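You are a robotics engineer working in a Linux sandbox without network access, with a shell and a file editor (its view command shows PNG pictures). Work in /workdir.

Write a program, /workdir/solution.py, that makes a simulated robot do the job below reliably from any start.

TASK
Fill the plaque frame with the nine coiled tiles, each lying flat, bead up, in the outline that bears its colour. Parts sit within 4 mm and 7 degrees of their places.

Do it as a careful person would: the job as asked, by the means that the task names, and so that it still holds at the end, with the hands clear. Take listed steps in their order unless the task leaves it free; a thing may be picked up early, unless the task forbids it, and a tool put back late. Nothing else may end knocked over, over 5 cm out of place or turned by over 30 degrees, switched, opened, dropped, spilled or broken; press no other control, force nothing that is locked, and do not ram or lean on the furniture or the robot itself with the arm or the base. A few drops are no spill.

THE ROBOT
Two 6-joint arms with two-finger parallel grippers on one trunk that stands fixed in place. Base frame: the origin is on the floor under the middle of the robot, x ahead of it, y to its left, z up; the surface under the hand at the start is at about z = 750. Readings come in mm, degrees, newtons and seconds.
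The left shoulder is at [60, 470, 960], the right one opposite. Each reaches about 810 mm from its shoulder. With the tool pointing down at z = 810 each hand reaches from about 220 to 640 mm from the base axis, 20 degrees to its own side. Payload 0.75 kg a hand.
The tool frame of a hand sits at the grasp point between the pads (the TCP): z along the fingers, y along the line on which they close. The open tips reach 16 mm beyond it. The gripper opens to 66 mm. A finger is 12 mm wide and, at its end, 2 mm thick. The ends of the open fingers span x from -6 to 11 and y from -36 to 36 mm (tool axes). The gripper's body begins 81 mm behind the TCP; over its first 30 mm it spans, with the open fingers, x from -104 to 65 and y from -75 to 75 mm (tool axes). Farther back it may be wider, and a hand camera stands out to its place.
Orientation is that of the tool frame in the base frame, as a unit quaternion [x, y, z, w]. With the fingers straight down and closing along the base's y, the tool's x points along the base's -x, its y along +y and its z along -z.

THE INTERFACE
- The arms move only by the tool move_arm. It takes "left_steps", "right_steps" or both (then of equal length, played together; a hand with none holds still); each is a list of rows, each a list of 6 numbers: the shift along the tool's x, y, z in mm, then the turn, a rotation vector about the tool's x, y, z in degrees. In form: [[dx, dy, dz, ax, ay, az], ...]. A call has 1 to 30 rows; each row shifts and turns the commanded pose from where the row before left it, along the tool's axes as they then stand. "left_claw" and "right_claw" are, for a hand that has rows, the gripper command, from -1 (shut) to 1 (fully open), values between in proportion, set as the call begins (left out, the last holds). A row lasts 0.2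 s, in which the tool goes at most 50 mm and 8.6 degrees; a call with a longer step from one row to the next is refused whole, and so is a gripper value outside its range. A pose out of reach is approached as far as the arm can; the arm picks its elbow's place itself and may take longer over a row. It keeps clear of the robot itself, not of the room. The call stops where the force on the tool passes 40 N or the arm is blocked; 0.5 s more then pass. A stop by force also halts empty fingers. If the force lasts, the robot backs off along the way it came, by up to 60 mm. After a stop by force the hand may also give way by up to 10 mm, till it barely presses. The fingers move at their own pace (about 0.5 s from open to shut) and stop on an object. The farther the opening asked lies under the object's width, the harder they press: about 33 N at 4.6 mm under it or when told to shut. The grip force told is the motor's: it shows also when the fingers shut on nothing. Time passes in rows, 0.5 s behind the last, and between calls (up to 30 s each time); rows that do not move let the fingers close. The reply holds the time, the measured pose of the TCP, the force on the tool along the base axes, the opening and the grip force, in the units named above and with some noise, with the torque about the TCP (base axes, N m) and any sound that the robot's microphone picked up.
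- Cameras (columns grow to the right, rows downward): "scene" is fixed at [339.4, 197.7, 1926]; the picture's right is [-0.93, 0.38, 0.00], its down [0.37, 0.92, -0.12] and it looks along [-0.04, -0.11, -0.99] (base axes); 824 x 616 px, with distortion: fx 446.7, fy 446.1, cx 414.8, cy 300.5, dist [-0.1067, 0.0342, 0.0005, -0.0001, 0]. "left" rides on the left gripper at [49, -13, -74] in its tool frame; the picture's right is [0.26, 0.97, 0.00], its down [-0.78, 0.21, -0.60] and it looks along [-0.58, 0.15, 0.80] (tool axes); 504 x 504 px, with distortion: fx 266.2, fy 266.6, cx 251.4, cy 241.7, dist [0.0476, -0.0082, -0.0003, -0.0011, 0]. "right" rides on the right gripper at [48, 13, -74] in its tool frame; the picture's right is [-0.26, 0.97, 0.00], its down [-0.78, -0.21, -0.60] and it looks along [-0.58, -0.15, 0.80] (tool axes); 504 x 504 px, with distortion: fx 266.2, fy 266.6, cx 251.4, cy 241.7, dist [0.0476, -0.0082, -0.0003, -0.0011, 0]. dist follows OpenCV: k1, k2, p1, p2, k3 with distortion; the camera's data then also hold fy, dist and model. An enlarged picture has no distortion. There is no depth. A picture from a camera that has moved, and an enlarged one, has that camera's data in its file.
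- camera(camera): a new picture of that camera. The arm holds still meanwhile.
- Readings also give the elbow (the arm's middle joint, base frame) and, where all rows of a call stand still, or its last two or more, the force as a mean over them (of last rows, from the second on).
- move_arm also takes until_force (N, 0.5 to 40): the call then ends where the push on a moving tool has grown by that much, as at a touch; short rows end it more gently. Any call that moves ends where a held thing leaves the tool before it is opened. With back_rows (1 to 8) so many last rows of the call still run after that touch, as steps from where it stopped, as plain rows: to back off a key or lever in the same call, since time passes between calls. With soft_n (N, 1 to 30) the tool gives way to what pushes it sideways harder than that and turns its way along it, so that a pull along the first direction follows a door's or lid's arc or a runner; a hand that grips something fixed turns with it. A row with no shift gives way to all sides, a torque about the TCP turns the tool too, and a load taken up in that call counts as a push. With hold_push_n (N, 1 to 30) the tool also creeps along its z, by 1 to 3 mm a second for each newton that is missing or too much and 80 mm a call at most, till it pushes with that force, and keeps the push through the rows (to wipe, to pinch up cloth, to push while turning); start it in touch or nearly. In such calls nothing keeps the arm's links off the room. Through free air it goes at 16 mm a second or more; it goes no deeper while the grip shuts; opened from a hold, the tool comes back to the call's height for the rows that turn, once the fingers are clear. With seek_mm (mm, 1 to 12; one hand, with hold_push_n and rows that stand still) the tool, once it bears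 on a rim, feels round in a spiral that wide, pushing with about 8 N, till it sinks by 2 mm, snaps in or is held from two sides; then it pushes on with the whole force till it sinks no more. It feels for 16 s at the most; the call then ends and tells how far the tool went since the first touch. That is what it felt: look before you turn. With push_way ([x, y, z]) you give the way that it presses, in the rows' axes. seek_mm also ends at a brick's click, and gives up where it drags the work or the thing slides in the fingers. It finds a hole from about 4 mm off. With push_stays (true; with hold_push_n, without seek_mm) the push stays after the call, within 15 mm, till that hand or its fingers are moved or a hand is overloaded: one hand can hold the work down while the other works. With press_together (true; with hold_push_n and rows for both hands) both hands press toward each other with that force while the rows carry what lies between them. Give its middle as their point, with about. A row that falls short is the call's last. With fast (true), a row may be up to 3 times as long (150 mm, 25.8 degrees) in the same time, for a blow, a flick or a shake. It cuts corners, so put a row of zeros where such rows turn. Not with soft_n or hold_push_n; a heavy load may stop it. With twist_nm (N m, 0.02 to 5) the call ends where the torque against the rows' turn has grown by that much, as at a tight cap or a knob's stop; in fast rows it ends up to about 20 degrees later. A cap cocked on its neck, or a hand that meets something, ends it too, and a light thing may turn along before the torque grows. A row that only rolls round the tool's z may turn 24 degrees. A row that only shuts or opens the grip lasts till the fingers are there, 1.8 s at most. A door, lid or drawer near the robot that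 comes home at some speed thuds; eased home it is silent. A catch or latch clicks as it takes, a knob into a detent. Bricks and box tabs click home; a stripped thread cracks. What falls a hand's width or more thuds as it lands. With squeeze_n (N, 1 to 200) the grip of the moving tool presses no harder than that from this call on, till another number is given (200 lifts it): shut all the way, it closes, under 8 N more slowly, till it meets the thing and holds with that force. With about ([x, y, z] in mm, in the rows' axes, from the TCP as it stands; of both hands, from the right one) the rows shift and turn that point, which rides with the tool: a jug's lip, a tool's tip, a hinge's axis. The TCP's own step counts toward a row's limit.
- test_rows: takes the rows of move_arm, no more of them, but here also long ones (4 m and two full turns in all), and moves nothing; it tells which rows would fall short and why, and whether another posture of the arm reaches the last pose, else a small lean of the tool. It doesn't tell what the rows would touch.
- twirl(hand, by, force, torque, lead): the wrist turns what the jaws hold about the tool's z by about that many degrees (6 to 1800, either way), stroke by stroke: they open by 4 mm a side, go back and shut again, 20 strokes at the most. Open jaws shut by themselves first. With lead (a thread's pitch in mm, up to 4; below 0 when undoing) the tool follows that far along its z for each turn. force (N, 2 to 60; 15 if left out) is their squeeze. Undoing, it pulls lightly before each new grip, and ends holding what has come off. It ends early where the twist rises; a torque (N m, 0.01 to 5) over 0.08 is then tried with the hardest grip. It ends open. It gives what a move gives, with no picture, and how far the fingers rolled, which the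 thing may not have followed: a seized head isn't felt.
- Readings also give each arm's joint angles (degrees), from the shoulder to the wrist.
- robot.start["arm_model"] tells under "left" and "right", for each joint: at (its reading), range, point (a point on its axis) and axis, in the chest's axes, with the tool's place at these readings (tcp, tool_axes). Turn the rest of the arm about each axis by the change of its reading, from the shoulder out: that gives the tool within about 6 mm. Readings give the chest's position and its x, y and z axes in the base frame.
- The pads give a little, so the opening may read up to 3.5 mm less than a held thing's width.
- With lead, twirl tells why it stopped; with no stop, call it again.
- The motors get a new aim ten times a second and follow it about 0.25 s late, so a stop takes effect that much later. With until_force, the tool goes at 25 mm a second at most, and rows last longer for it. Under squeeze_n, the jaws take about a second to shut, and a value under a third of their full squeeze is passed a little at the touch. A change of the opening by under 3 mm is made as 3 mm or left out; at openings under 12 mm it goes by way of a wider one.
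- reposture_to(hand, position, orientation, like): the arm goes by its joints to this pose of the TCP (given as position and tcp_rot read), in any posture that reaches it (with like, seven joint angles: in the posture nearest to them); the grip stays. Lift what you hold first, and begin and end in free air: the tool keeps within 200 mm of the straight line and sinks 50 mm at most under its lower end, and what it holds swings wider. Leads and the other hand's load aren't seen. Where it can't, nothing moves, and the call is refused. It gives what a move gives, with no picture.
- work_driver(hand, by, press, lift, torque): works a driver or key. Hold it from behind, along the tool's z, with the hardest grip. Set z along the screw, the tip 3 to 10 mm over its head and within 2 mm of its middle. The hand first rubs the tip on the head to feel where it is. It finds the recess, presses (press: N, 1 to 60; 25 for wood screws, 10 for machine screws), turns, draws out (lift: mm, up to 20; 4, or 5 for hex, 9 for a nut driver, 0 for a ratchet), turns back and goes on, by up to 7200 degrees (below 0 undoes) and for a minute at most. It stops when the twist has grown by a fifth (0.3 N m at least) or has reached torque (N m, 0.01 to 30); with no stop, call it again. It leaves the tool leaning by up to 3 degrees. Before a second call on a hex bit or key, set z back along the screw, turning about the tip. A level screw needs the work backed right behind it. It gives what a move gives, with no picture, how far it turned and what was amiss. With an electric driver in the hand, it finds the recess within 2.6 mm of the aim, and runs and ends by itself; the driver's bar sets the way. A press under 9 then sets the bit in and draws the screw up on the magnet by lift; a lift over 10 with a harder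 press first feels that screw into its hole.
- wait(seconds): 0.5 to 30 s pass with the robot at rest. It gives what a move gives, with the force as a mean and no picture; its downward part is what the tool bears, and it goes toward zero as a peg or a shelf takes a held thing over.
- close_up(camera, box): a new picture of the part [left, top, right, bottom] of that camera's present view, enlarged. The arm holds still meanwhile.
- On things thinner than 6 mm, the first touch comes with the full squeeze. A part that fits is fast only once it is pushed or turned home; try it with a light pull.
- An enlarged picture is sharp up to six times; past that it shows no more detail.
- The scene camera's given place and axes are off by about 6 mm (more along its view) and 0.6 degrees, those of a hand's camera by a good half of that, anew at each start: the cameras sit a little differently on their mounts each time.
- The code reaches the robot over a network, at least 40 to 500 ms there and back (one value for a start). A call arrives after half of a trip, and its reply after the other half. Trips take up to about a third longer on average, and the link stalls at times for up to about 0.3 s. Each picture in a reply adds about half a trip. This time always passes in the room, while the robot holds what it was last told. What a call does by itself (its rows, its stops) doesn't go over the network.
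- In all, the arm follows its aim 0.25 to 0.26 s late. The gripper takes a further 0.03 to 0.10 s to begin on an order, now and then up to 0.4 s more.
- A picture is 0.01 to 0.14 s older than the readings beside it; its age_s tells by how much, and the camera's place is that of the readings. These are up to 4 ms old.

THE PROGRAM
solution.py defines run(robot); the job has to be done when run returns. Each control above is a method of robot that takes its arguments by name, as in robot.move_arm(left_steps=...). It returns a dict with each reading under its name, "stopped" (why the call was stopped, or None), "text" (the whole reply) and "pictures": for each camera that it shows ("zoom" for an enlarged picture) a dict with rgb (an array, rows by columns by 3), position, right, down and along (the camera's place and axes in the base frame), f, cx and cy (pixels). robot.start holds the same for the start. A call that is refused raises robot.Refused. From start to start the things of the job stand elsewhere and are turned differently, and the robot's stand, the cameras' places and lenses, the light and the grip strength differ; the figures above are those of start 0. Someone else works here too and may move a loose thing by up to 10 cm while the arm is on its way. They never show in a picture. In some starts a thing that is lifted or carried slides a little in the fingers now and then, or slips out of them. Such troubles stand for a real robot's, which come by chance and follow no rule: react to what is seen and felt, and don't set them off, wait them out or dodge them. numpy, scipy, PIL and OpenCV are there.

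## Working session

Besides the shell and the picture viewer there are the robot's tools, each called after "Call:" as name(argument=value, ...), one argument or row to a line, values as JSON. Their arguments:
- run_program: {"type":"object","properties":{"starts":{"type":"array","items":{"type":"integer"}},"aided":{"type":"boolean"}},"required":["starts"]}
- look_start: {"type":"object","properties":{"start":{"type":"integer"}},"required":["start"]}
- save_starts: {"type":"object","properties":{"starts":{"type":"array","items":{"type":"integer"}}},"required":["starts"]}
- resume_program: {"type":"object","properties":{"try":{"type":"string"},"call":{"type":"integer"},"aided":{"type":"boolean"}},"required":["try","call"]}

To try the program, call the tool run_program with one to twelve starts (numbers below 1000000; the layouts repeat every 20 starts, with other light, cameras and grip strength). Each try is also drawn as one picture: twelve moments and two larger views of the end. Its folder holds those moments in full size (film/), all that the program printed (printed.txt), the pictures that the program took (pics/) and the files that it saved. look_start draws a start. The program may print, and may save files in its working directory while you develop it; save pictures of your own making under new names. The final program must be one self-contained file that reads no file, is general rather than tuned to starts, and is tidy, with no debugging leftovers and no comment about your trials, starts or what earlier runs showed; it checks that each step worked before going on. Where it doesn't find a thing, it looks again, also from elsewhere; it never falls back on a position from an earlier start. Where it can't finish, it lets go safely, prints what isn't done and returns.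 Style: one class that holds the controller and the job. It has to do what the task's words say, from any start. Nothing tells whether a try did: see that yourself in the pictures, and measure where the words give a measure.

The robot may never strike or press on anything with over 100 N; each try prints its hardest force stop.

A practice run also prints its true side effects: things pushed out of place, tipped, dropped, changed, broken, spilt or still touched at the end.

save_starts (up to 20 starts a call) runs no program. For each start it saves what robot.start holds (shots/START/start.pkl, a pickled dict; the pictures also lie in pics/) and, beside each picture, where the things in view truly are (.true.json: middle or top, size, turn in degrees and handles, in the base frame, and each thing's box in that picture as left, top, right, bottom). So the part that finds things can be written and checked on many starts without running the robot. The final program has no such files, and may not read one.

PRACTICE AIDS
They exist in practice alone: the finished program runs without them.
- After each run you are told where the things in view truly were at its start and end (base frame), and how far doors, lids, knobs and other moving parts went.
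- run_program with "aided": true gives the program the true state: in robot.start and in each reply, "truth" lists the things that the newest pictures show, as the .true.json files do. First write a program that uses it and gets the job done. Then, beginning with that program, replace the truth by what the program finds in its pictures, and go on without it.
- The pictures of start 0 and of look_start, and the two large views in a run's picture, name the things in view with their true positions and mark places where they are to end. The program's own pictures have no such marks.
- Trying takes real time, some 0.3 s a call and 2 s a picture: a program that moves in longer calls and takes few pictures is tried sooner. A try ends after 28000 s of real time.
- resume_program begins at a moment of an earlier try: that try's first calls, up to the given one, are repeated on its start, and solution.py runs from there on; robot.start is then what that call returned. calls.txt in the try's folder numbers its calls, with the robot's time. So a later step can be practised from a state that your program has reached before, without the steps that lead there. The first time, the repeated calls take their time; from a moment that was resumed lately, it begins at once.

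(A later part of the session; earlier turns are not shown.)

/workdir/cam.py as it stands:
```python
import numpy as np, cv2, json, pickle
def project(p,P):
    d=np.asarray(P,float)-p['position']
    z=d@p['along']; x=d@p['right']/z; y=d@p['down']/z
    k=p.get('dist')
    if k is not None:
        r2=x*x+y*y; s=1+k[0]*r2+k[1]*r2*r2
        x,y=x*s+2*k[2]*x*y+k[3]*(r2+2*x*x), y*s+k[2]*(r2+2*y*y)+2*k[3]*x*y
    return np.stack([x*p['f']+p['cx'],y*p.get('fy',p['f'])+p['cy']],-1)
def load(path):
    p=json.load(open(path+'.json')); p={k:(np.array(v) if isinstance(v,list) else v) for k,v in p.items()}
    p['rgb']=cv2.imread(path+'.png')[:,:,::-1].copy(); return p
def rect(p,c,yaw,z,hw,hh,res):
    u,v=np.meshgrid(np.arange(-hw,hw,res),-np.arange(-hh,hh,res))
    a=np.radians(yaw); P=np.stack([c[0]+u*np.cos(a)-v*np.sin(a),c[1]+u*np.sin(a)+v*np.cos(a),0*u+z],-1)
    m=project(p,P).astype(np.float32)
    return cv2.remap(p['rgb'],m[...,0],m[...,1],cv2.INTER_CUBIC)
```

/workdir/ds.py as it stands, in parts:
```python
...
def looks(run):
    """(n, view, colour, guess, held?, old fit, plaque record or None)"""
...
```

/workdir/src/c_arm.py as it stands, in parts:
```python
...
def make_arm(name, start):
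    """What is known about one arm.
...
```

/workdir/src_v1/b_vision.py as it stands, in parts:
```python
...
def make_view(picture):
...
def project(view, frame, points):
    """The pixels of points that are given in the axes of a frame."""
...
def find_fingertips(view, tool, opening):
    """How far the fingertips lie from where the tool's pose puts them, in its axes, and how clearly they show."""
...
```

View /workdir/start0/pics/000_scene.png

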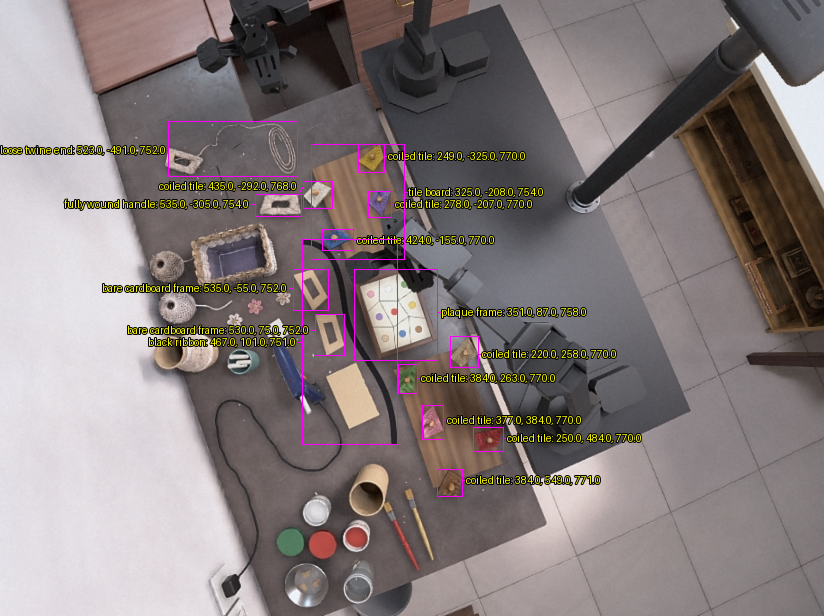

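```bash
cd /workdir && ls runs | tail -8 && cat brief.sh seg.sh && for s in 0 2; do echo "=== $s"; ./brief.sh runs/018_start$s | sed 's/seat [a-z]* \[[^]]*\] room/R/g; s/near [0-9]* False \[[^]]*\]/N/g' | cut -c1-420; done
```

```text
015_start0
016_start0
017_start0
017_start10
018_start0
018_start1
018_start2
018_start3
#!/bin/bash
grep -E "PLAN|DOWN|CONF|SETBACK|!!|seat |test |near.*False" $1/debug.txt | sed 's/  */ /g; s/<run_path>.Setback://; s/\[ /[/g; s/,//g' | awk '/^#|^!!/{printf "\n"} {printf "%s",substr($0,1,150)}'; echo
grep LAID $1/debug.txt | tail -1; tail -1 $1/debug.txt
#!/bin/bash
# seg.sh run from to  (call numbers)
awk -v a=$2 -v b=$3 '{if(match($0,/#[0-9]+/)){n=substr($0,RSTART+1,RLENGTH-1)+0} if(n>=a&&n<=b)print}' runs/$1/debug.txt | grep -v -E "${4:-XXXX}" | sed 's/  */ /g; s/\[ /[/g; s/,//g; s/ \]/]/g' | cut -c1-150
=== 0
 R 0.72
#11 PLAN pink left take [368 381 781 7 3 107] put [389 10 785 -8 0 -39] tilt 3 N R 0.72 N DOWN pink [-0.7 0.3 -0. ] z [1.2 0.7 0.6 1.3] room 0.96 CONF [-0.6 -0.2 -0.9 0.5 -0.8 -0.7] R 0.81
#41 PLAN green left take [383 256 786 -2 1 129] put [298 17 785 0 0 -11] tilt 3 R 0.81 DOWN green [-0.3 -0.2 0.3] z [2.1 2. 1.7 1.7] room 0.98 CONF [0.1 -0.4 0. 2.6 -0.1 -0.3] R 0.74
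#66 PLAN beige left take [225 247 780 -5 19 60] put [399 138 783 -20 9 111] tilt 4 R 0.74 DOWN beige [-0.1 0.4 0.3] z [2.2 0.3 0.8 3. ] room 0.66 CONF [2.1 0.5 -1. 0.3 1. 0. ] R 0.69
#98 PLAN brown left take [379 548 781 -13 1 134] put [306 144 785 0 0 -131] tilt 13 R 0.69 N DOWN brown [0.2 1.5 -0.3] z [0.1 -0.1 -0. 0.2] room 1.36 CONF [0. 1.2 -1.2 -0.2 0.2 -0.4] R 0.63
#125 PLAN white right take [426 -301 782 -5 3 125] put [337 14 784 2 -8 136] tilt 10 N R 0.63 N DOWN white [-2.6 -0.4 1.6] z [1. 1.1 1. 0.9] room -0.61 CONF [-1.9 -0.4 -0.9 0. 1.3 1.9] R -0.24
#164 PLAN purple right take [272 -217 784 1 -21 -48] put [389 73 785 16 -15 -13] tilt 1 R -0.24 N DOWN purple [-3.9 1.5 0.8] z [4.2 1.1 4.4 6.5] room -5.05
#218 SETBACK  the right arm was stopped (out of reach) R 1.01
#236 PLAN purple right take [272 -219 781 4 -20 -37] put [390 73 785 18 -12 -2] tilt 1 R 1.01 N DOWN purple [-5. 3.7 3.2] z [7.4 1.2 3.6 7.2] room -4.51 DOWN purple [-0.5 -6.8 1.1] z [0.4 2.1 1.6 0.6] room 0.23 DOWN purple [1.7 -2.2 0.6] z [0.7 1.3 1.2 0.9] room -0.43 N N N N N N DOWN purple [-1. 0.9 1.1] z [0.6 2.5 1.6 0.6] room -0.05
#305 SETBACK  the right arm was stopped (out of reach) R 1.00
#311 PLAN purple left take [389 73 786 4 -5 -82] put [388 72 784 6 -6 -83] tilt 2 R 1.00 N DOWN purple [-1.4 0.9 0.5] z [2.3 2.2 2.4 2.5] room 0.18 CONF [-1.8 0.2 -0.5 0.6 0.1 -0.1] R 0.51
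#337 PLAN yellow right take [252 -335 785 -7 13 -7] put [300 73 784 15 2 -150] tilt 0 R 0.51 N DOWN yellow [-0.7 -0.2 0.4] z [0.5 -1.2 -1. 0. ] room 0.72 CONF [-0.6 0.2 -0.2 0.9 0.6 0.3] R -0.14
#364 PLAN blue right take [421 -163 784 -1 4 135] put [271 -104 784 -8 -1 40] relay tilt 12 R -0.13
#385 PLAN blue left take [273 -108 786 -12 -6 9] put [351 138 785 15 -1 135] tilt 1 R -0.13 DOWN blue [-0.7 1. -1.7] z [0.1 -1.4 -0.6 0.6] room -0.78 CONF [0.4 0.9 -0.4 -0.3 -0.2 -1. ] R 0.72
#409 PLAN red left take [250 470 784 4 7 -20] put [349 81 784 -8 1 140] tilt 1 R 0.72 N DOWN red [2.7 0.4 -0.1] z [2.4 3.3 3.6 2.1] room -0.80 CONF [3.2 1.2 3.9 -0.4 -5. -0.5]
#432 SETBACK  the red tile does not lie flat R 0.72
#438 PLAN red left take [348 76 789 -5 1 -130] put [347 77 785 0 0 -130] tilt 5 R 0.72 N DOWN red [2.2 2.2 -0.8] z [-1.1 0.8 3.7 1.3] room -0.86 CONF [2.1 1.8 0.6 -0.2 -0.4 -1.1]
#464 LAID {'pink': [-0.8, 0.5, -0.1], 'green': [-0.3, -1.2, -0.3], 'beige': [-1.0, 0.9, -0.0], 'brown': [-0.6, 2.2, -0.9], 'white': [0.5, -1.2, -0.4], 'purple': [-0.4, 0.9, -0.2], 'yellow': [-0.4, -1.2, 0.1], 'blue': [0.7, 0.9, -1.2], 'red': [1.9, 2.0, -1.1]} known 9
time 1113.3848559856415
=== 2
 R 0.72
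#11 PLAN pink left take [353 476 782 1 -1 90] put [378 120 785 0 0 -36] tilt 1 N R 0.72 N DOWN pink [0.2 1. -0.2] z [0. 0.9 1.1 -0.1] room 0.10 CONF [-0.4 0.1 -1.6 0.3 -0.1 -0.6] R 0.81
#41 PLAN green left take [373 360 785 2 0 84] put [288 113 785 0 0 4] tilt 2 R 0.81 DOWN green [0.1 -1.1 -0.2] z [3. 2.8 2.6 2.8] room 0.09 CONF [0.5 0.4 -0.2 2.7 -0.6 0.2] R 0.74
#65 PLAN beige left take [251 351 782 -1 0 34] put [365 242 785 0 0 -47] tilt 1 R 0.74 N DOWN beige [-0.7 1. -1. ] z [8.4 2.7 1.1 8.6] room -0.39 DOWN beige [-0.4 -0.1 -0.1] z [0.2 0.2 -0. 0. ] room 0.77 CONF [0.7 1.4 -0.1 -0.7 0.4 -0.3] R 0.69
#102 PLAN brown left take [380 616 783 1 0 137] put [273 237 785 0 0 -76] tilt 1 R 0.69 N DOWN brown [0.3 0.8 1.8] z [1.1 -0.5 0.1 2.7] room 0.59 CONF [0.4 -0.3 0.1 0.3 1. 1.2] R 0.66
#130 PLAN white right take [338 -195 782 1 1 131] put [332 -22 785 0 0 31] relay tilt 2 N N R 0.68
#155 PLAN white left take [339 10 782 -2 -8 -143] put [326 118 784 2 -8 -111] tilt 1 R 0.68 DOWN white [1.3 0.3 -0.4] z [4.1 2.7 2.2 3.3] room -0.12 CONF [1.3 0.3 3.1 -0.6 1.3 -0.4]
#177 SETBACK  the plaque is not where it was R 0.70
#183 PLAN white left take [328 117 788 1 1 -131] put [328 119 785 0 0 -131] tilt 1 R 0.70 DOWN white [0.6 1.2 0.2] z [0.9 1.4 0.9 0.5] room 0.51 CONF [0.7 1.4 -0.3 0.1 0.6 -0.9] R 0.97
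#208 PLAN purple left take [246 -63 781 -6 5 117] put [370 182 784 8 2 -31] tilt 1 R 0.97 N DOWN purple [2.2 -2. -0.1] z [1.6 1.8 1.3 1.1] room -0.63 CONF [2.2 -2. 1.5 -0.7 -0.3 -0.1]
#231 SETBACK  the plaque is not where it was R 0.74
#237 PLAN beige left take [362 249 785 0 0 127] put [365 246 785 0 0 133] tilt 0 N R 0.74 DOWN beige [1.2 1.9 -0.4] z [0.7 3. 4.4 1.2] room -0.89 CONF [0.2 -4.9 -0.4 -0.1 -0.6 0. ] R 0.74
#263 PLAN beige left take [360 245 785 0 0 133] put [365 246 785 0 0 133] tilt 0 R 0.74 DOWN beige [0.8 1.7 -0.7] z [0.4 2.5 3.8 0.9] room -0.83 CONF [0.1 -4.8 -0.1 0.2 -1.1 -0.3] R 0.74
#287 PLAN beige left take [359 245 785 0 0 133] put [365 246 785 0 0 133] tilt 0 R 0.74 DOWN beige [0.7 1.9 -0.2] z [1.2 2.8 4.1 1.7] room -0.81 CONF [0.2 -6. -0.4 -0.1 -0.9 0. ] R 0.74
#311 PLAN beige left take [358 244 785 0 0 133] put [365 246 785 0 0 133] tilt 0 R 0.74 DOWN beige [0.8 2.1 -0.3] z [1. 3.2 4.5 1.4] room -1.01 CONF [0. -5.7 -0.4 0. -0.8 0.1] R 0.74
#335 PLAN beige left take [359 245 785 0 0 133] put [365 246 785 0 0 133] tilt 0 R 0.74 DOWN beige [0.8 1.7 -0.2] z [1.8 3.6 4.8 2.3] room -0.52 CONF [-0.2 -5.8 0.1 0.3 -1.5 0.6] R 0.74
#359 PLAN beige left take [358 245 785 0 0 133] put [365 246 785 0 0 133] tilt 0 R 0.74
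#370 SETBACK  the plaque is not where it was R 0.84
#388 PLAN purple left take [365 180 786 6 -4 -80] put [366 182 784 7 -4 -80] tilt 1 R 0.84 N DOWN purple [-0.4 0.4 0.9] z [3. 0. 1.2 3. ] room 0.54 CONF [-0.1 0.3 0.1 0.8 0.3 0.3] R 0.73
#414 PLAN beige left take [288 -38 785 -11 2 -35] put [365 243 785 12 -8 93] tilt 4 R 0.73 DOWN beige [1. 1.1 3.2] z [6.2 2.6 2.5 7. ] room -2.01 DOWN beige [0. 2.5 2.1] z [6.9 2.6 4.3 9. ] room -2.60 DOWN beige [-0.5 -0.2 -0.9] z [1.3 1.5 1.8 1.5] room 0.45 CONF [-1.6 -2.1 -2.1 0.5 -1.1 -4.1] R 0.57
#477 PLAN yellow right take [246 -256 784 0 8 -47] put [286 -33 784 -7 4 -3] relay tilt 1 N R 0.57
#499 PLAN yellow left take [292 2 784 1 0 -139] put [279 171 785 0 0 -10] tilt 1 R 0.57 N DOWN yellow [0.1 0.5 0.4] z [2.3 0.3 1.5 2.4] room 0.88 CONF [0.7 0.9 -0. 0.8 0.2 0.9] R -2.63
#527 PLAN blue right take [369 -308 779 10 -5 97] put [285 -40 784 8 1 -142] relay tilt 16 N R -2.63
#554 PLAN blue left take [294 7 783 -1 -1 132] put [316 241 785 0 0 -132] tilt 2 R -2.63 DOWN blue [1.2 0.6 2.3] z [0.5 2.9 6.4 4.3] room -7.22 DOWN blue [-0.9 -2.3 -0.1] z [2. 2.3 5.2 4.8] room -3.21 DOWN blue [-2.4 -3.4 -0.1] z [0.7 -0.3 1.1 2. ] room -3.30 CONF [-0.7 -3.7 -2.1 -0.9 0.6 -0.1] R -0.69
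#609 PLAN blue left take [313 241 785 0 0 -132] put [316 241 785 0 0 -132] tilt 0 R 0.61 N DOWN blue [-0.7 -0.8 -0.7] z [0.4 1. 0.5 0.1] room 0.44 CONF [-0.9 0.1 -1.7 2.8 1.6 -1.2] R 0.39
#635 PLAN brown left take [268 241 785 0 0 133] put [275 243 785 0 0 133] tilt 0 N R 0.39 DOWN brown [0.7 1. 1.7] z [4.7 4. 5. 6.6] room -2.07 DOWN brown [-0.3 -0.1 0.6] z [5.7 4.4 4.2 6. ] room -0.19 DOWN brown [0.3 -1.2 -0.6] z [3.2 3.6 2.3 1. ] room -0.17 CONF [-0.3 1. 3.2 -0.2 1.2 0.8] R 0.51
#683 PLAN red left take [249 541 788 7 5 -69] put [328 179 784 7 4 -16] tilt 1 R 0.51 DOWN red [-0.2 -0.3 0.1] z [0.9 -0.6 -0.6 1.8] room -0.95 CONF [0.2 -0.4 0.4 1.8 0.4 -0.4]
#706 LAID {'pink': [1.1, 0.9, 0.1], 'green': [1.0, 0.0, 0.0], 'white': [1.0, -0.0, -0.1], 'purple': [2.5, -0.5, -1.8], 'beige': [2.5, -0.8, -2.7], 'yellow': [2.3, -0.3, -0.0], 'blue': [-0.3, -0.1, -1.2], 'brown': [-0.5, -1.5, 0.0], 'red': [0.3, -0.3, -0.6]} known 9
time 1477.9720768928528
```

```bash
cd /workdir && ./seg.sh 018_start0 164 222 "search_plaque|learn" | head -120
```

```text
#164 PLAN purple right take [272 -217 784 1 -21 -48] put [389 73 785 16 -15 -13] tilt 1
 true [278.0 -207.0 770.0] -138.0 0 [758.0 783.0]
 #166 fit_tile purple score 0.81 sup 117 [272.75 -218.24 759.13 0.71 2.25 -138.23] moved [-0.98 -1.42 2.1 0.54 1.24 0.2]
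 near 45 True [1.91 1.52 6.49 0.67 -1.94 -0.06]
 steer 30 [1.84 -0.34 -0.5 -0.18 0.15 0.11]
 steer 17 [-0.56 2.41 -0.34 -0.01 0.5 0.25]
 true [278.0 -207.0 770.0] -138.0 0 [758.0 783.0]
 #169 fit_tile purple score 0.82 sup 107 [273.81 -217.32 759.2 0.77 2.41 -138.37] moved [0.46 0.11 0.19 0.01 0.44 -0.12]
 steer 8 [-1.16 0.56 -1.9 -0.11 0.24 0.42]
 steer 0 [0.28 0.17 -0.28 -0.11 0.34 0.58]
 grip 0 10.3 [0.35 -0.2 -0.31 0.09 0.02 0.14]
 seat purple [0.44 -0.67 0.09] room -0.24
 true [387.0 95.0 804.0] -94.0 2 [790.0 817.0]
 #175 held purple score 0.77 sup 59 bead [1.78 0.49 10.8] turned [-0.16 -0.33 0.54]
 #175 plaque score 0.77 sup 231 [349.34 74.17 760.43 -0.01 2.37 -93.02] moved [2.51 -2.57 2.43 0.01 2.37 0.76]
 near 35 False [-0.4 4.66 -8.67 -0.36 -1.94 -1.07]
 true [393.0 93.0 811.0] -94.0 1 [798.0 824.0]
 #177 held purple score 0.76 sup 60 bead [1.62 0.41 11.34] turned [-0.02 -0.38 -0.07]
 #177 plaque score 0.77 sup 237 [348.45 75.67 758.4 -0.03 0.35 -93.62] moved [0.17 -0.37 -0.33 -0.03 0.03 -0.02]
 near 35 True [1.45 -2.22 -1.82 0.56 -0.45 -0.15]
 steer 22 [-1.77 1.42 -2.17 -0.2 0.11 -0.12]
 steer 11 [0.05 0.55 2.95 -0.12 -0.08 0.]
 true [393.0 85.0 789.0] -94.0 1 [776.0 802.0]
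 #180 held purple score 0.77 sup 60 bead [1.64 0.2 11.38] turned [-0.12 0.03 0.35]
 #180 plaque score 0.82 sup 213 [348.14 76.05 758.02 0.09 0.38 -93.5] moved [-0.31 0.38 -0.38 0.12 0.03 0.12]
 steer 6 [0.83 1.4 0.57 -0.17 0.19 -0.24]
 steer 1.5 [0.17 -1.91 0.19 -0.26 0.31 -0.18]
 true [386.0 92.0 808.0] -93.0 1 [795.0 821.0]
 #185 held purple score 0.77 sup 60 bead [1.61 0.19 11.44] turned [0.13 -0.07 0.08]
 #185 plaque score 0.80 sup 256 [348.41 75.95 758.35 0.1 0.55 -93.58] moved [0.27 -0.1 0.33 0. 0.16 -0.08]
 near 35 True [-2.75 2.92 -2.68 -0.39 -0.09 0.24]
 steer 22 [-0.32 -0.92 3.86 -0.09 0.02 -0.24]
 steer 11 [0.03 1.43 0.84 0.04 0.01 0.09]
 true [393.0 87.0 790.0] -93.0 0 [777.0 802.0]
 #188 held purple score 0.76 sup 60 bead [1.61 0.19 11.44] turned [-0.07 -0. -0.08]
 #188 plaque score 0.79 sup 213 [348.16 76.02 758.2 0.03 0.4 -93.52] moved [-0.26 0.07 -0.15 -0.06 -0.14 0.06]
 steer 6 [0.08 -0.37 0.24 0.11 0.2 0.2]
 steer 1.5 [1.34 0.85 -0.07 0.12 0.2 0.29]
 true [394.0 94.0 815.0] -94.0 0 [803.0 828.0]
 #193 held purple score 0.76 sup 60 bead [1.58 0.2 11.5] turned [0.23 -0.14 -0.01]
 #193 plaque score 0.72 sup 239 [348.31 75.5 758.51 -0.08 0.42 -93.7] moved [0.16 -0.52 0.32 -0.12 0.01 -0.18]
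 near 35 True [2.72 -2.01 3.02 0.28 -0.44 0.08]
 steer 22 [-1.6 1.23 -4.23 -0.45 -0.1 0.13]
 steer 11 [0.59 0.22 4.65 -0.17 -0.19 0.25]
 true [394.0 87.0 794.0] -93.0 0 [781.0 807.0]
 #196 held purple score 0.77 sup 60 bead [1.58 0.18 11.49] turned [-0.15 -0.04 -0.01]
 #196 plaque score 0.78 sup 215 [348.23 76.09 758.19 0.07 0.41 -93.5] moved [-0.08 0.59 -0.32 0.15 -0.01 0.2]
 steer 6 [-0.6 0.16 0.88 -0.05 -0.12 0.28]
 steer 1.5 [0.17 0.24 1.46 -0.06 -0.11 0.32]
 touch [2.04 0.53 5.5 0.33 -0.27 0.33] [-2.2 -2.5 6.8]
 true [396.0 86.0 774.0] -91.0 6 [757.0 791.0]
 #201 held purple score 0.79 sup 58 bead [1.34 0.45 11.99] turned [0.86 -4.2 -0.66]
 DOWN purple [-3.9 1.5 0.8] z [4.2 1.1 4.4 6.5] room -5.05
 true [387.0 91.0 801.0] -92.0 1 [788.0 814.0]
 #204 held purple score 0.79 sup 58 bead [1.31 0.56 12.41] turned [1.07 -1.4 -0.72]
 #204 plaque score 0.81 sup 265 [348.29 75.96 758.23 0.16 0.57 -93.61] moved [0.06 -0.14 0.04 0.09 0.16 -0.11]
 near 35 True [-1.01 1.34 -12.71 -0.53 -1.88 0.58]
 steer 22 [-0.43 -2.16 2.19 -0.14 -0.14 -0.73]
 steer 11 [-1.71 1.3 -1.78 -0.4 0.14 -0.51]
 true [390.0 85.0 788.0] -93.0 2 [774.0 802.0]
 #207 held purple score 0.79 sup 58 bead [1.26 0.47 12.77] turned [0.63 -0.87 -0.39]
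 #207 plaque score 0.83 sup 252 [348.37 75.67 757.87 0.06 0.46 -93.6] moved [0.08 -0.28 -0.37 -0.1 -0.11 0.01]
 steer 6 [-0.17 2. 1.47 -0.01 -0.91 -0.29]
 steer 1.5 [2.01 -1.53 5.38 0.31 -1.11 -0.22]
 true [390.0 91.0 821.0] -93.0 3 [806.0 836.0]
 #212 held purple score 0.79 sup 58 bead [1.2 0.42 13.05] turned [0.33 -0.3 -0.3]
 #212 plaque score 0.71 sup 310 [348.6 75.71 758.28 0.01 0.7 -93.85] moved [0.23 0.03 0.42 -0.06 0.24 -0.25]
 near 35 True [1.16 -1.07 9.89 0.53 -0.82 -0.09]
 steer 22 [-4.68 1.56 -13.58 -1.02 0.36 0.57]
 steer 11 [3.12 -0.91 10.01 -0.26 -0.14 0.07]
 true [395.0 87.0 801.0] -93.0 4 [787.0 816.0]
 #215 held purple score 0.79 sup 58 bead [1.15 0.36 13.28] turned [0.05 0.01 -0.1]
 #215 plaque score 0.79 sup 261 [348.32 75.77 758.11 0.19 0.66 -93.7] moved [-0.28 0.06 -0.17 0.19 -0.04 0.15]
 steer 6 [-1.27 0.56 -11.81 -1.2 0.42 0.49]
 steer 1.5 [-3.55 1.08 -7.07 -1.86 0.73 0.45]
#218 SETBACK <run_path>.Setback: the right arm was stopped (out of reach)
```

```bash
cd /workdir && ./seg.sh 018_start2 172 184 "XXX"; echo ....;  ./seg.sh 018_start2 222 264 "search_plaque|learn"
```

```text
 #174 held white score 0.76 sup 59 bead [2. 0.04 10.42] turned [0.6 0.83 -0.19]
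 DOWN white [1.3 0.3 -0.4] z [4.1 2.7 2.2 3.3] room -0.12
 grip 38.0 38.5 [-0.61 1.11 -4.31 0.34 0.17 -0.21]
 true [337.0 105.0 770.0] -83.0 0 [758.0 783.0]
 #177 fit_tile white score 0.84 sup 145 [332.73 117.86 759.31 1.16 0.37 -83.55] moved [1.79 1.02 -2.41 0.07 -0.52 0.28]
 search_plaque 0.35 [2.25 1.47 -0.01 0. -0. -0.]
 #177 plaque score 0.48 sup 295 [326.92 177.8 758.61 -2.76 -2.56 -83.35] moved [1.48 -1.65 0.16 -2.61 -2.7 0.1]
 CONF [1.3 0.3 3.1 -0.6 1.3 -0.4]
#177 SETBACK <run_path>.Setback: the plaque is not where it was
 search_plaque 0.90 [0. 0. 0. 0. 0. -0.]
 #182 plaque score 0.77 sup 229 [324.9 180.07 758.04 0.08 -0.05 -83.6] moved [0.02 -0.03 0.04 0.08 -0.05 0.01]
 #182 fit_tile pink score 0.83 sup 141 [379.09 122.18 757.99 -0. -0.01 -83.51] moved [1.1 -0.66 -0.01 -0. -0.01 0.67]
 #182 fit_tile green score 0.89 sup 128 [286.25 114.51 758. 0. 0. -83.53] moved [-0.05 -0. -0. 0. 0. -0.02]
 #182 fit_tile beige score 0.86 sup 149 [365.71 243.24 757.99 -0. -0.01 -83.58] moved [-0.01 0.01 -0.01 -0. -0.01 -0.]
 #182 fit_tile brown score 0.89 sup 148 [274.46 238.99 757.99 -0. 0. -82.24] moved [-0. 0.01 -0.01 -0. 0. 0.01]
#182 LAID {'pink': [-0.0 0.9 0.1] 'green': [0.4 -0.1 0.1] 'beige': [0.7 0.9 0.0] 'brown': [-0.1 -0.3 1.4]} known 9
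 seat white [0.54 0.24 0.03] room 0.70
#183 PLAN white left take [328 117 788 1 1 -131] put [328 119 785 0 0 -131] tilt 1
 true [337.0 105.0 770.0] -83.0 0 [758.0 783.0]
....
 #224 held purple score 0.84 sup 57 bead [2.83 -0.11 7.04] turned [0.33 -0.06 0.08]
 #224 plaque score 0.88 sup 127 [323.38 181.13 757.45 -0.01 0.26 -83.57] moved [-0.58 -0.35 -0.23 0.12 -0.11 0.02]
 steer 6 [-0.78 -0.46 -0.56 -0.46 0.69 -0.31]
 steer 1.5 [0.24 0.45 0.12 -0.54 0.61 -0.33]
 touch [1.3 -3.58 2.76 -0.8 0.51 -0.39] [-0.7 0.0 6.8]
 true [368.0 165.0 771.0] -83.0 2 [758.0 785.0]
 #228 held purple score 0.85 sup 57 bead [3.05 -0.12 6.77] turned [0.12 0.33 -0.09]
 DOWN purple [2.2 -2. -0.1] z [1.6 1.8 1.3 1.1] room -0.63
 grip 38.0 38.3 [-1.79 -0.66 -1.86 0.19 -0.31 0.12]
 true [371.0 167.0 771.0] -83.0 0 [758.0 783.0]
 #231 fit_tile purple score 0.86 sup 127 [366.66 184.61 757.26 -1.66 -1.38 -83.9] moved [1.39 0.72 -1.46 -1.27 -2.29 -0.18]
 #231 plaque score 0.34 sup 293 [324.19 181.72 759.23 1.64 -1.8 -83.8] moved [0.81 0.59 1.78 1.66 -2.06 -0.24]
 CONF [2.2 -2. 1.5 -0.7 -0.3 -0.1]
#231 SETBACK <run_path>.Setback: the plaque is not where it was
 #236 plaque score 0.78 sup 201 [324.95 180.06 758.04 0.07 -0.04 -83.6] moved [0.04 0.01 0.04 0.07 -0.04 0.]
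 #236 fit_tile pink score 0.82 sup 141 [379.25 120.96 757.99 -0. -0.01 -83.43] moved [0.08 -1.03 -0.01 -0. -0.01 0.03]
 #236 fit_tile green score 0.89 sup 128 [286.27 114.48 758. 0. 0. -83.53] moved [-0.03 -0.01 -0. 0. 0. 0.]
 #236 fit_tile beige score 0.79 sup 149 [362.32 246.4 757.99 0. -0.01 -88.86] moved [-3.44 3.18 -0.01 0. -0.01 -5.29]
 #236 fit_tile brown score 0.89 sup 148 [274.48 238.96 757.99 -0. 0. -82.25] moved [-0.03 -0.01 -0.01 -0. 0. -0.]
 #236 fit_tile white score 0.88 sup 150 [331.29 117.94 758. 0. -0. -84.47] moved [-0.08 -0.03 -0. 0. -0. -0.06]
#236 LAID {'pink': [1.2 0.9 0.2] 'green': [0.4 -0.1 0.1] 'beige': [-2.9 -2.2 -5.3] 'brown': [-0.1 -0.3 1.3] 'white': [0.9 1.3 -0.9]} known 9
 seat beige [-0.48 0.51 -0.] room 0.74
#237 PLAN beige left take [362 249 785 0 0 127] put [365 246 785 0 0 133] tilt 0
 true [363.0 227.0 774.0] -89.0 9 [755.0 793.0]
 #239 fit_tile beige score 0.90 sup 144 [362.83 245.49 760.81 8.75 -2.87 -90.16] moved [0.51 -0.91 2.82 8.78 -2.76 -1.3]
 near 45 False [-1.55 2.12 -1.17 -9.07 2.58 1.49]
 true [363.0 227.0 774.0] -89.0 9 [755.0 793.0]
 #241 fit_tile beige score 0.89 sup 142 [363. 245.87 761.1 8.7 -2.77 -89.9] moved [0.36 0.29 0.42 0.04 -0. 0.16]
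 near 45 True [0.61 -0.38 -1.65 -0.21 0.19 0.05]
 steer 30 [-0.15 -0.5 -0.22 -0.2 0.32 -0.11]
 steer 17 [-0.26 -0.69 0.24 -0.11 0.17 -0.12]
 true [363.0 227.0 774.0] -89.0 9 [755.0 793.0]
 #244 fit_tile beige score 0.87 sup 139 [362.87 245.75 760.69 8.78 -2.71 -89.83] moved [0.14 -0.15 -0.21 0.2 -0.04 -0.01]
 steer 8 [-0.2 0.14 -0.2 -0.35 0.24 -0.17]
 steer 0 [-0.26 0.41 -0.35 -0.4 0.25 -0.05]
 grip 0 10.8 [-0.27 -0.23 -0.48 0.24 -0.08 -0.16]
 seat beige [-0.48 0.51 -0.] room 0.74
 true [376.0 231.0 815.0] -83.0 1 [802.0 828.0]
 #250 held beige score 0.80 sup 69 bead [2.55 -0.08 8.82] turned [-1.51 2.11 -0.57]
 #250 plaque score 0.62 sup 171 [322.69 178.49 754.62 -0.28 0.73 -83.] moved [-2.26 -1.57 -3.38 -0.28 0.73 0.6]
 near 35 True [0.79 1.32 5.9 -1.5 0.36 -0.03]
 steer 22 [0.51 -1.37 -0.61 -0.41 0.33 0.03]
 steer 11 [-0.63 0.16 0.06 -0.47 0.37 -0.05]
 true [367.0 228.0 786.0] -83.0 1 [773.0 799.0]
 #253 held beige score 0.79 sup 69 bead [2.59 -0.07 8.5] turned [0.67 0.57 0.11]
 #253 plaque score 0.60 sup 121 [321.1 177.01 757.28 -0.09 0.44 -83.63] moved [-2.81 -1.94 1.14 0.19 0.09 -0.45]
 steer 6 [-0.46 -0.18 -0.01 -1.35 -0.6 0.14]
 steer 1.5 [0.27 0.42 -0.24 -1.29 -0.5 0.21]
 touch [0.92 -0.21 3.34 -1.33 -0.64 0.16] [-1.2 2.1 15.5]
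 true [363.0 224.0 770.0] -83.0 0 [758.0 783.0]
 #257 held beige score 0.82 sup 69 bead [2.53 -0.07 8.29] turned [0.11 1.1 0.34]
 DOWN beige [1.2 1.9 -0.4] z [0.7 3. 4.4 1.2] room -0.89
 grip 38.0 37.6 [1.16 0.3 -2.28 -0.01 -0.32 0.3]
 true [361.0 224.0 771.0] -83.0 0 [758.0 783.0]
 #260 fit_tile beige score 0.87 sup 144 [360.66 241.45 758.43 -0.16 0.22 -83.76] moved [-2.42 1.67 -0.84 2.43 0.7 0.23]
 #260 plaque score 0.73 sup 211 [325.34 178.59 758.57 0.39 0.21 -83.81] moved [4.24 1.59 1.29 0.49 -0.22 -0.18]
 CONF [0.2 -4.9 -0.4 -0.1 -0.6 0.]
 #262 plaque score 0.78 sup 199 [324.92 180.04 758.03 0.09 -0.05 -83.62] moved [-0.03 -0.02 0.03 0.09 -0.05 -0.02]
 #262 fit_tile pink score 0.83 sup 141 [379.26 120.93 757.99 -0. -0.01 -83.45] moved [0.05 0.02 -0.01 -0. -0.01 0.]
 #262 fit_tile green score 0.88 sup 128 [286.28 114.46 758. 0. 0. -83.54] moved [0.05 0. -0. 0. 0. 0.01]
 #262 fit_tile brown score 0.89 sup 148 [274.5 238.95 757.99 -0. 0. -82.26] moved [0.03 -0. -0.01 -0. 0. 0.01]
 #262 fit_tile white score 0.88 sup 151 [330.9 117.71 758. 0. -0. -83.8] moved [-0.35 -0.21 -0. 0. -0. 0.69]
 #262 fit_tile beige score 0.86 sup 149 [359.79 242.4 757.99 -0. -0.01 -83.85] moved [-0.24 -0.61 -0.01 -0. -0.01 -0.28]
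#262 LAID {'pink': [1.2 0.9 0.2] 'green': [0.4 -0.1 0.1] 'brown': [-0.1 -0.3 1.4] 'white': [1.0 1.0 -0.2] 'beige': [0.8 -5.2 -0.2]} known 9
 seat beige [-0.48 0.51 -0.] room 0.74
#263 PLAN beige left take [360 245 785 0 0 133] put [365 246 785 0 0 133] tilt 0
 true [361.0 224.0 771.0] -83.0 0 [758.0 783.0]
```

```bash
cd /workdir && cat t19.py t21.py lib.py ds.py t23.py | cut -c1-220
```

```text
from ds import *
import sys
# collect first held views with the pick-time prior
out=[]
for run in sys.argv[1:]:
    prior=None; k=0; seen=set()
    for n,v,r in looks(run):
        if r[0]=='tile' and v.hand[1]>20: prior=None
        if r[0]!='held' or n in seen: continue
        seen.add(n); tool=r[4][0]
        if prior is None: prior=inverse(tool)@r[3]; k=0
        k+=1
        out.append(dict(run=run,n=n,k=k,colour=r[2],rgb=v.rgb.astype(np.uint8),lens=v.lens,hand=v.hand,prior=prior,fit=inverse(tool)@r[-1][0],score=r[-1][1]))
pickle.dump(out,open('held018.pkl','wb')); print(len(out))
from lib import *
D=pickle.load(open('held018.pkl','rb'))
def run(d):
    tile=TILES[d['colour']]; sq=np.diag([1,.8,1,1.]); cam=inverse(d['hand'][0])
    v=View(d['rgb'].astype(np.float32),inverse(sq)@cam,d['lens'],d['hand'])
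    pr=d['prior']; across=pr[:3,:3].T@np.array([0,1.,0]); local=inverse(flat_pose(0,0,CORD_Z,np.degrees(np.arctan2(-across[0],across[1]))))
    f0=pr@inverse(local); 
    fit=refine(v,f0,[(tile,local)],doubt=(3,1,.02,.02,.02,15),reach=(2,1.2),spans=(2,3,5)); A=np.eye(4); fr=fit.pose
    for it in range(6):
        v2=v._replace(camera=fr@inverse(A)@inverse(fr)@v.camera)
        c,_,ag=read_cords(v2,fr,[(tile,local)],[]); n,p=c.normals,c.points
        J=np.c_[n,np.radians(p[:,0]*n[:,1]-p[:,1]*n[:,0]),p[:,0]*n[:,0],p[:,1]*n[:,1],p[:,0]*n[:,1]+p[:,1]*n[:,0]]
        st=solve_step(J,c.shifts,c.weights,.2,np.zeros(6),np.diag([.01,.01,.01,5,5,5]))
        B=flat_pose(st[0],st[1],0,st[2]); B[:2,:2]=B[:2,:2]@np.array([[1+st[3],st[5]],[st[5],1+st[4]]]); A=A@B
    T=inverse(f0)@fr@A; M=T[:2,:2]
    return fit.score,ag.mean(),T[:2,3],np.array([M[0,0],M[1,1]*.8,M[0,1],M[1,0]]),np.degrees(np.arcsin(pr[0,2]))
np.set_printoptions(precision=3)
for d in D:
    if d['k']==1 and d['run']=='018_start3':
        r=run(d); print(d['run'][-1],d['colour'][:3],d['hand'][1],'%.2f %.2f'%r[:2],r[2].round(1),r[3],'lean %.0f'%r[4])
import glob,pickle,json,time
exec(''.join(open(f).read() for f in sorted(glob.glob('/workdir/src/[a-y]_*.py'))))
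np.set_printoptions(precision=2,suppress=True,linewidth=200)
TRUTH=['brown','yellow','green','blue','red','white','beige','purple','pink']
def truth(s):
    th=json.load(open(f'/workdir/shots/{s%20}/pics/000_scene.true.json'))['things']; out={}
    for c,t in zip(TRUTH,[t for t in th if t['name']=='coiled tile']):
        k=TILES[c].corners; out[c]=(flat_pose(*t['centre'][:2],t['centre'][2]-12,t['yaw'])@pose((*-(k.max(0)+k.min(0))/2,0)),t['tilt'])
    t=[t for t in th if t['name']=='plaque frame'][0]; out['plaque']=(flat_pose(*t['centre'][:2],FLOOR_Z,t['yaw']),0)
    return out
def quat_pose(r,h):
    T=np.eye(4); T[:3,:3]=Rotation.from_quat(r[h+'_tcp_rot']).as_matrix(); T[:3,3]=r[h+'_position']; return T
def draw(view,items,k=1):
    im=cv2.resize(view.rgb.astype(np.uint8)[:,:,::-1],None,fx=k,fy=k,interpolation=cv2.INTER_CUBIC).copy()
    for tile,T in items:
        a=np.linspace(0,6.283,20)
        for P in (at_height(tile.corners,CORD_Z),at_height(tile.corners,0.),np.c_[4.8*np.cos(a),4.8*np.sin(a),0*a+HEIGHT]):
            u=(project(view,T,P)+.5)*k-.5
            cv2.polylines(im,[np.rint(u*16).astype(np.int32)],True,(255,255,0),1,cv2.LINE_AA,4)
    return im
from lib import *
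import cam,re
def looks(run):
    """(n, view, colour, guess, held?, old fit, plaque record or None)"""
    REC=pickle.load(open(f'runs/{run}/rec.pkl','rb'))
    fs=sorted([f for f in glob.glob(f'runs/{run}/pics/*.png') if re.search('_(left|right)',f) and '/000_' not in f],key=lambda f:int(f.split('/')[-1].split('_')[0]))
    ns=sorted({r[1][0] for r in REC if r[0] in('tile','held','plaque') and r[1][3] is not None})
    assert len(ns)<=len(fs),(len(ns),len(fs))
    F=dict(zip(ns,fs))
    for r in REC:
        if r[0] in('tile','held','plaque') and r[1][3] is not None:
            n,camera,lens,hand=r[1]; yield n,View(cam.load(F[n][:-4])['rgb'].astype(np.float32),camera,lens,hand),r
from lib import *
ims=[]
for s in (3,0,2,10):
    st=pickle.load(open(f'shots/{s}/start.pkl','rb')); arm=make_arm('left',st); v=make_view(st['pictures']['left']); tool=v.camera@inverse(arm.mount)
    sh,sc=find_fingertips(v,tool,66.1); im=cv2.resize((255*(v.rgb/255)**.6).astype(np.uint8)[:,:,::-1],None,fx=3,fy=3,interpolation=cv2.INTER_CUBIC).copy()
    for side in (1,-1):
        y=side*33.4; P=np.array([(10.4,y+side*8.7,1),(7.5,y+side*1.7,16),(7.5,y,16),(-2.5,y,16),(-5.4,y,1)])+sh
        for u in (project(v,tool,P)+.5)*3-.5: cv2.circle(im,tuple(np.rint(u).astype(int)),2,(255,255,0),-1)
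    ims.append(im[620:1020,350:1150])
cv2.imwrite('v/h1.png',np.vstack([np.hstack(ims[:2]),np.hstack(ims[2:4])]))
```

```bash
cd /workdir && cat > t24.py <<'E'
from lib import *
ims=[]
for s in range(20):
    st=pickle.load(open(f'shots/{s}/start.pkl','rb'))
    o=''
    for h in ('left','right'):
        arm=make_arm(h,st); v=make_view(st['pictures'][h]); tool=v.camera@inverse(arm.mount)
        sh,sc=find_fingertips(v,tool,st[h+'_grip_width']); o+=f' | {h[0]} {sc:.2f} {(arm.mount[:3,:3].T@sh).round(1)}'
        if h=='left' and s<8:
            im=cv2.resize((255*(v.rgb/255)**.6).astype(np.uint8)[:,:,::-1],None,fx=2,fy=2,interpolation=cv2.INTER_CUBIC).copy()
            ims.append(im[380:760,200:800])
    print(s,o)
cv2.imwrite('v/h1.png',np.vstack([np.hstack(ims[i:i+2]) for i in (0,2,4)]))
E
python3 t24.py
```

```text
0  | l 0.61 [-1.6 -0.7  2.4] | r 0.84 [ 2.3 -0.7  9.1]
1  | l 0.81 [-2.7  1.6 -0.4] | r 0.86 [ 2.7 -0.2 -3.2]
2  | l 0.60 [-0.2  2.8  1.6] | r 0.76 [ 1.6 -2.3 -2.7]
3  | l 0.54 [-3.4 -1.1 12.7] | r 0.73 [ -0.9  -5.2 -11.3]
4  | l 0.62 [ 1.1  5.8 -2. ] | r 0.81 [ 2.7 -3.1 -7.2]
5  | l 0.71 [ 2.8 -2.1  2. ] | r 0.83 [ 0.5 -0.5 -0.4]
6  | l 0.63 [ 0.2  0.7 -3.2] | r 0.78 [-1.6 -1.2  1.6]
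7  | l 0.64 [ 3.9  1.6 -4.4] | r 0.63 [-2.3 -2.1  0. ]
8  | l 0.73 [-0.2  4.8 -3.3] | r 0.74 [-1.4 -0.9  1.1]
9  | l 0.63 [ 1.2 -1.6 -0.9] | r 0.83 [ -2.5  -0.7 -10.8]
10  | l 0.62 [-2.9 -1.6 -0. ] | r 0.72 [ 1.6 -1.4 -3.3]
11  | l 0.76 [ 3.7 -2.3 -0.4] | r 0.81 [ 1.8 -0.2  2.8]
12  | l 0.85 [ -2.1  -2.3 -10. ] | r 0.65 [ 1.4 -3.9  2.4]
13  | l 0.58 [ 3.7 -1.2 -2. ] | r 0.75 [-3.  -1.4  5.6]
14  | l 0.89 [-2.1  1.2 -9.2] | r 0.73 [-1.9  2.3 -7.6]
15  | l 0.59 [-2.6 -3.2 -0. ] | r 0.79 [ 2.8 -2.1  3.2]
16  | l 0.61 [-2.5  0.2 -1.6] | r 0.78 [ 3.  -3.  -4.8]
17  | l 0.55 [ 0.7 -2.7  4.7] | r 0.77 [-1.6  0.8  6.7]
18  | l 0.79 [-0.5  0.5 -1.2] | r 0.85 [-2.4  0.2 -0.4]
19  | l 0.51 [ 0.  -1.7 -4.8] | r 0.81 [-2.5 -0.7 -0. ]
```

View /workdir/v/h1.png

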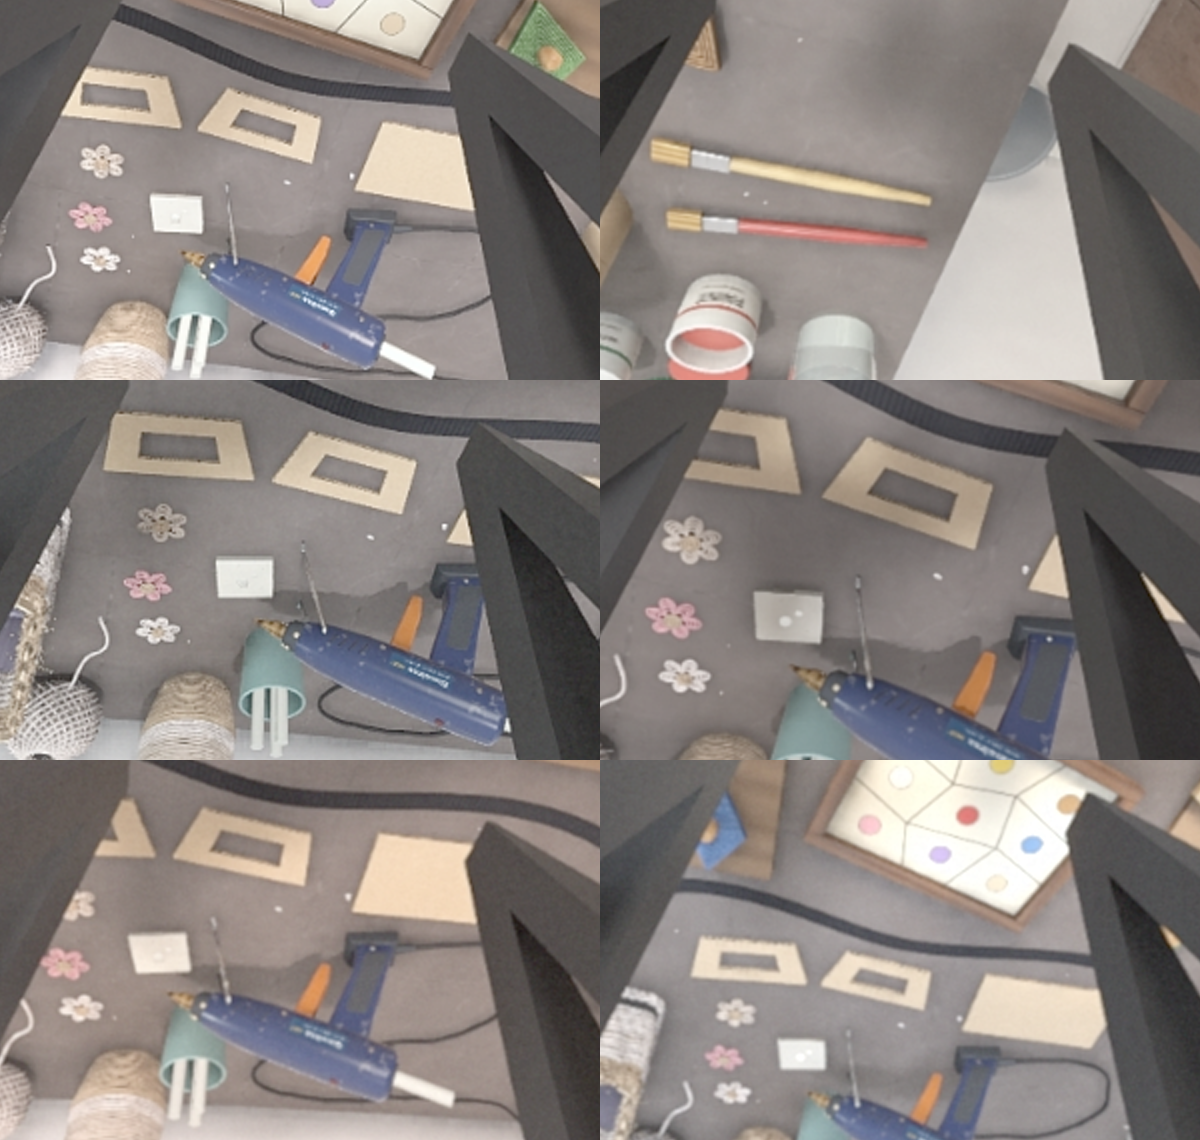

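```bash
cd /workdir && cat > t25.py <<'E'
from ds import *
for s in (3,2,0):
    st=pickle.load(open(f'shots/{s}/start.pkl','rb')); arms={h:make_arm(h,st) for h in ('left','right')}
    seen=set(); cnt={'left':0,'right':0}
    for n,v,r in looks(f'018_start{s}'):
        if v.hand[1]<30 or n in seen: continue
        seen.add(n); h='left' if inverse(v.hand[0])[1,3]<0 else 'right'; cnt[h]+=1
        if cnt[h]>(9 if h=='left' else 4): continue
        arm=arms[h]; sh,sc=find_fingertips(v,v.camera@inverse(arm.mount),v.hand[1]); print(s,h,n,r[2][:3],v.hand[1],'%.2f'%sc,(arm.mount[:3,:3].T@sh).round(1))
E
python3 t25.py
```

```text
3 left 14 pin 37.9 0.65 [-0.9  1.2  4.4]
3 left 16 pin 37.9 0.61 [-0.9  1.2  4.4]
3 left 19 pin 37.9 0.61 [-1.1  1.4  3.6]
3 left 40 pin 38.5 0.71 [-1.1  1.4  4.4]
3 left 45 pin 38.5 0.75 [-1.1  1.2  4.7]
3 left 48 pin 38.5 0.49 [-0.7  2.3  1.2]
3 left 53 pin 38.5 0.75 [-1.1  1.2  4.7]
3 left 56 pin 38.5 0.61 [-1.6 -0.2  9.1]
3 left 84 pin 38.4 0.87 [-1.   1.2  4. ]
3 right 542 whi 37.9 0.85 [ -0.9  -5.  -12. ]
3 right 544 whi 37.9 0.85 [ -0.9  -5.2 -11.6]
3 right 547 whi 37.9 0.87 [ -1.1  -5.2 -11.6]
3 right 769 yel 38.4 0.86 [ -0.9  -5.2 -11.3]
2 left 14 pin 38.1 0.67 [0.2 1.2 2.4]
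2 left 16 pin 38.1 0.63 [-0.   1.4  1.6]
2 left 19 pin 38.1 0.63 [0.2 1.  2.8]
2 left 38 pin 38.5 0.71 [-0.   1.4  2. ]
2 left 43 gre 38.5 0.63 [-0.   1.4  1.6]
2 left 46 gre 38.5 0.59 [-0.   1.4  1.6]
2 left 62 gre 37.6 0.58 [-0.   1.7  0.4]
2 left 67 bei 37.6 0.62 [-0.   1.4  1.6]
2 left 70 bei 37.6 0.54 [-0.4 -3.3 18.3]
2 right 133 whi 38.1 0.76 [ 1.8 -2.5 -2. ]
2 right 135 whi 38.1 0.73 [ 1.8 -2.3 -2.4]
2 right 137 whi 38.1 0.68 [ 1.9 -1.9 -4. ]
2 right 140 whi 38.1 0.59 [ 1.6 -2.7 -1.6]
0 left 14 pin 38.0 0.70 [-1.4 -0.9  2.4]
0 left 16 pin 38.0 0.76 [-1.4 -0.9  2.7]
0 left 19 pin 38.0 0.70 [-1.6 -1.2  3.2]
0 left 38 pin 38.3 0.68 [-1.4 -0.9  2.4]
0 left 43 gre 38.3 0.75 [ 0.5 -2.9 14.4]
0 left 46 gre 38.3 0.68 [-1.4 -0.9  2.4]
0 left 62 gre 38.5 0.69 [-1.4 -1.2  3.6]
0 left 68 bei 38.5 0.67 [-1.4 -1.   2.9]
0 left 71 bei 38.5 0.65 [-1.2 -1.5  4.9]
0 right 128 whi 38.0 0.63 [1.9 0.7 5.2]
0 right 130 whi 38.0 0.81 [ 2.3 -0.5  8.9]
0 right 133 whi 38.0 0.59 [1.9 0.7 5.2]
0 right 159 whi 38.3 0.74 [ 1.9 -1.2 11.6]
```

```bash
cd /workdir && cat > t26.py <<'E'
from ds import *
ims=[]
for s,ns,shift in ((3,(84,14),(-1,1.2,4.2)),(0,(43,16),(-1.4,-.9,2.5)),(2,(70,38),(0,1.4,1.7))):
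    st=pickle.load(open(f'shots/{s}/start.pkl','rb')); arm=make_arm('left',st); seen=set()
    for n,v,r in looks(f'018_start{s}'):
        if n in ns and n not in seen:
            seen.add(n); tool=v.camera@inverse(arm.mount); sh=arm.mount[:3,:3]@np.array(shift)
            im=cv2.resize((255*(v.rgb/255)**.6).astype(np.uint8)[:,:,::-1],None,fx=3,fy=3,interpolation=cv2.INTER_CUBIC).copy()
            for side in (1,-1):
                y=side*(v.hand[1]/2+.35); P=np.array([(10.4,y+side*8.7,1),(7.5,y+side*1.7,16),(7.5,y,16),(-2.5,y,16),(-5.4,y,1)])+sh
                for u in (project(v,tool,P)+.5)*3-.5: cv2.circle(im,tuple(np.rint(u).astype(int)),2,(255,255,0),-1)
            ims.append(im[560:980,400:1100])
cv2.imwrite('v/h1.png',np.vstack([np.hstack(ims[i:i+2]) for i in (0,2,4)]))
E
python3 t26.py
```

```text
(no output)
```

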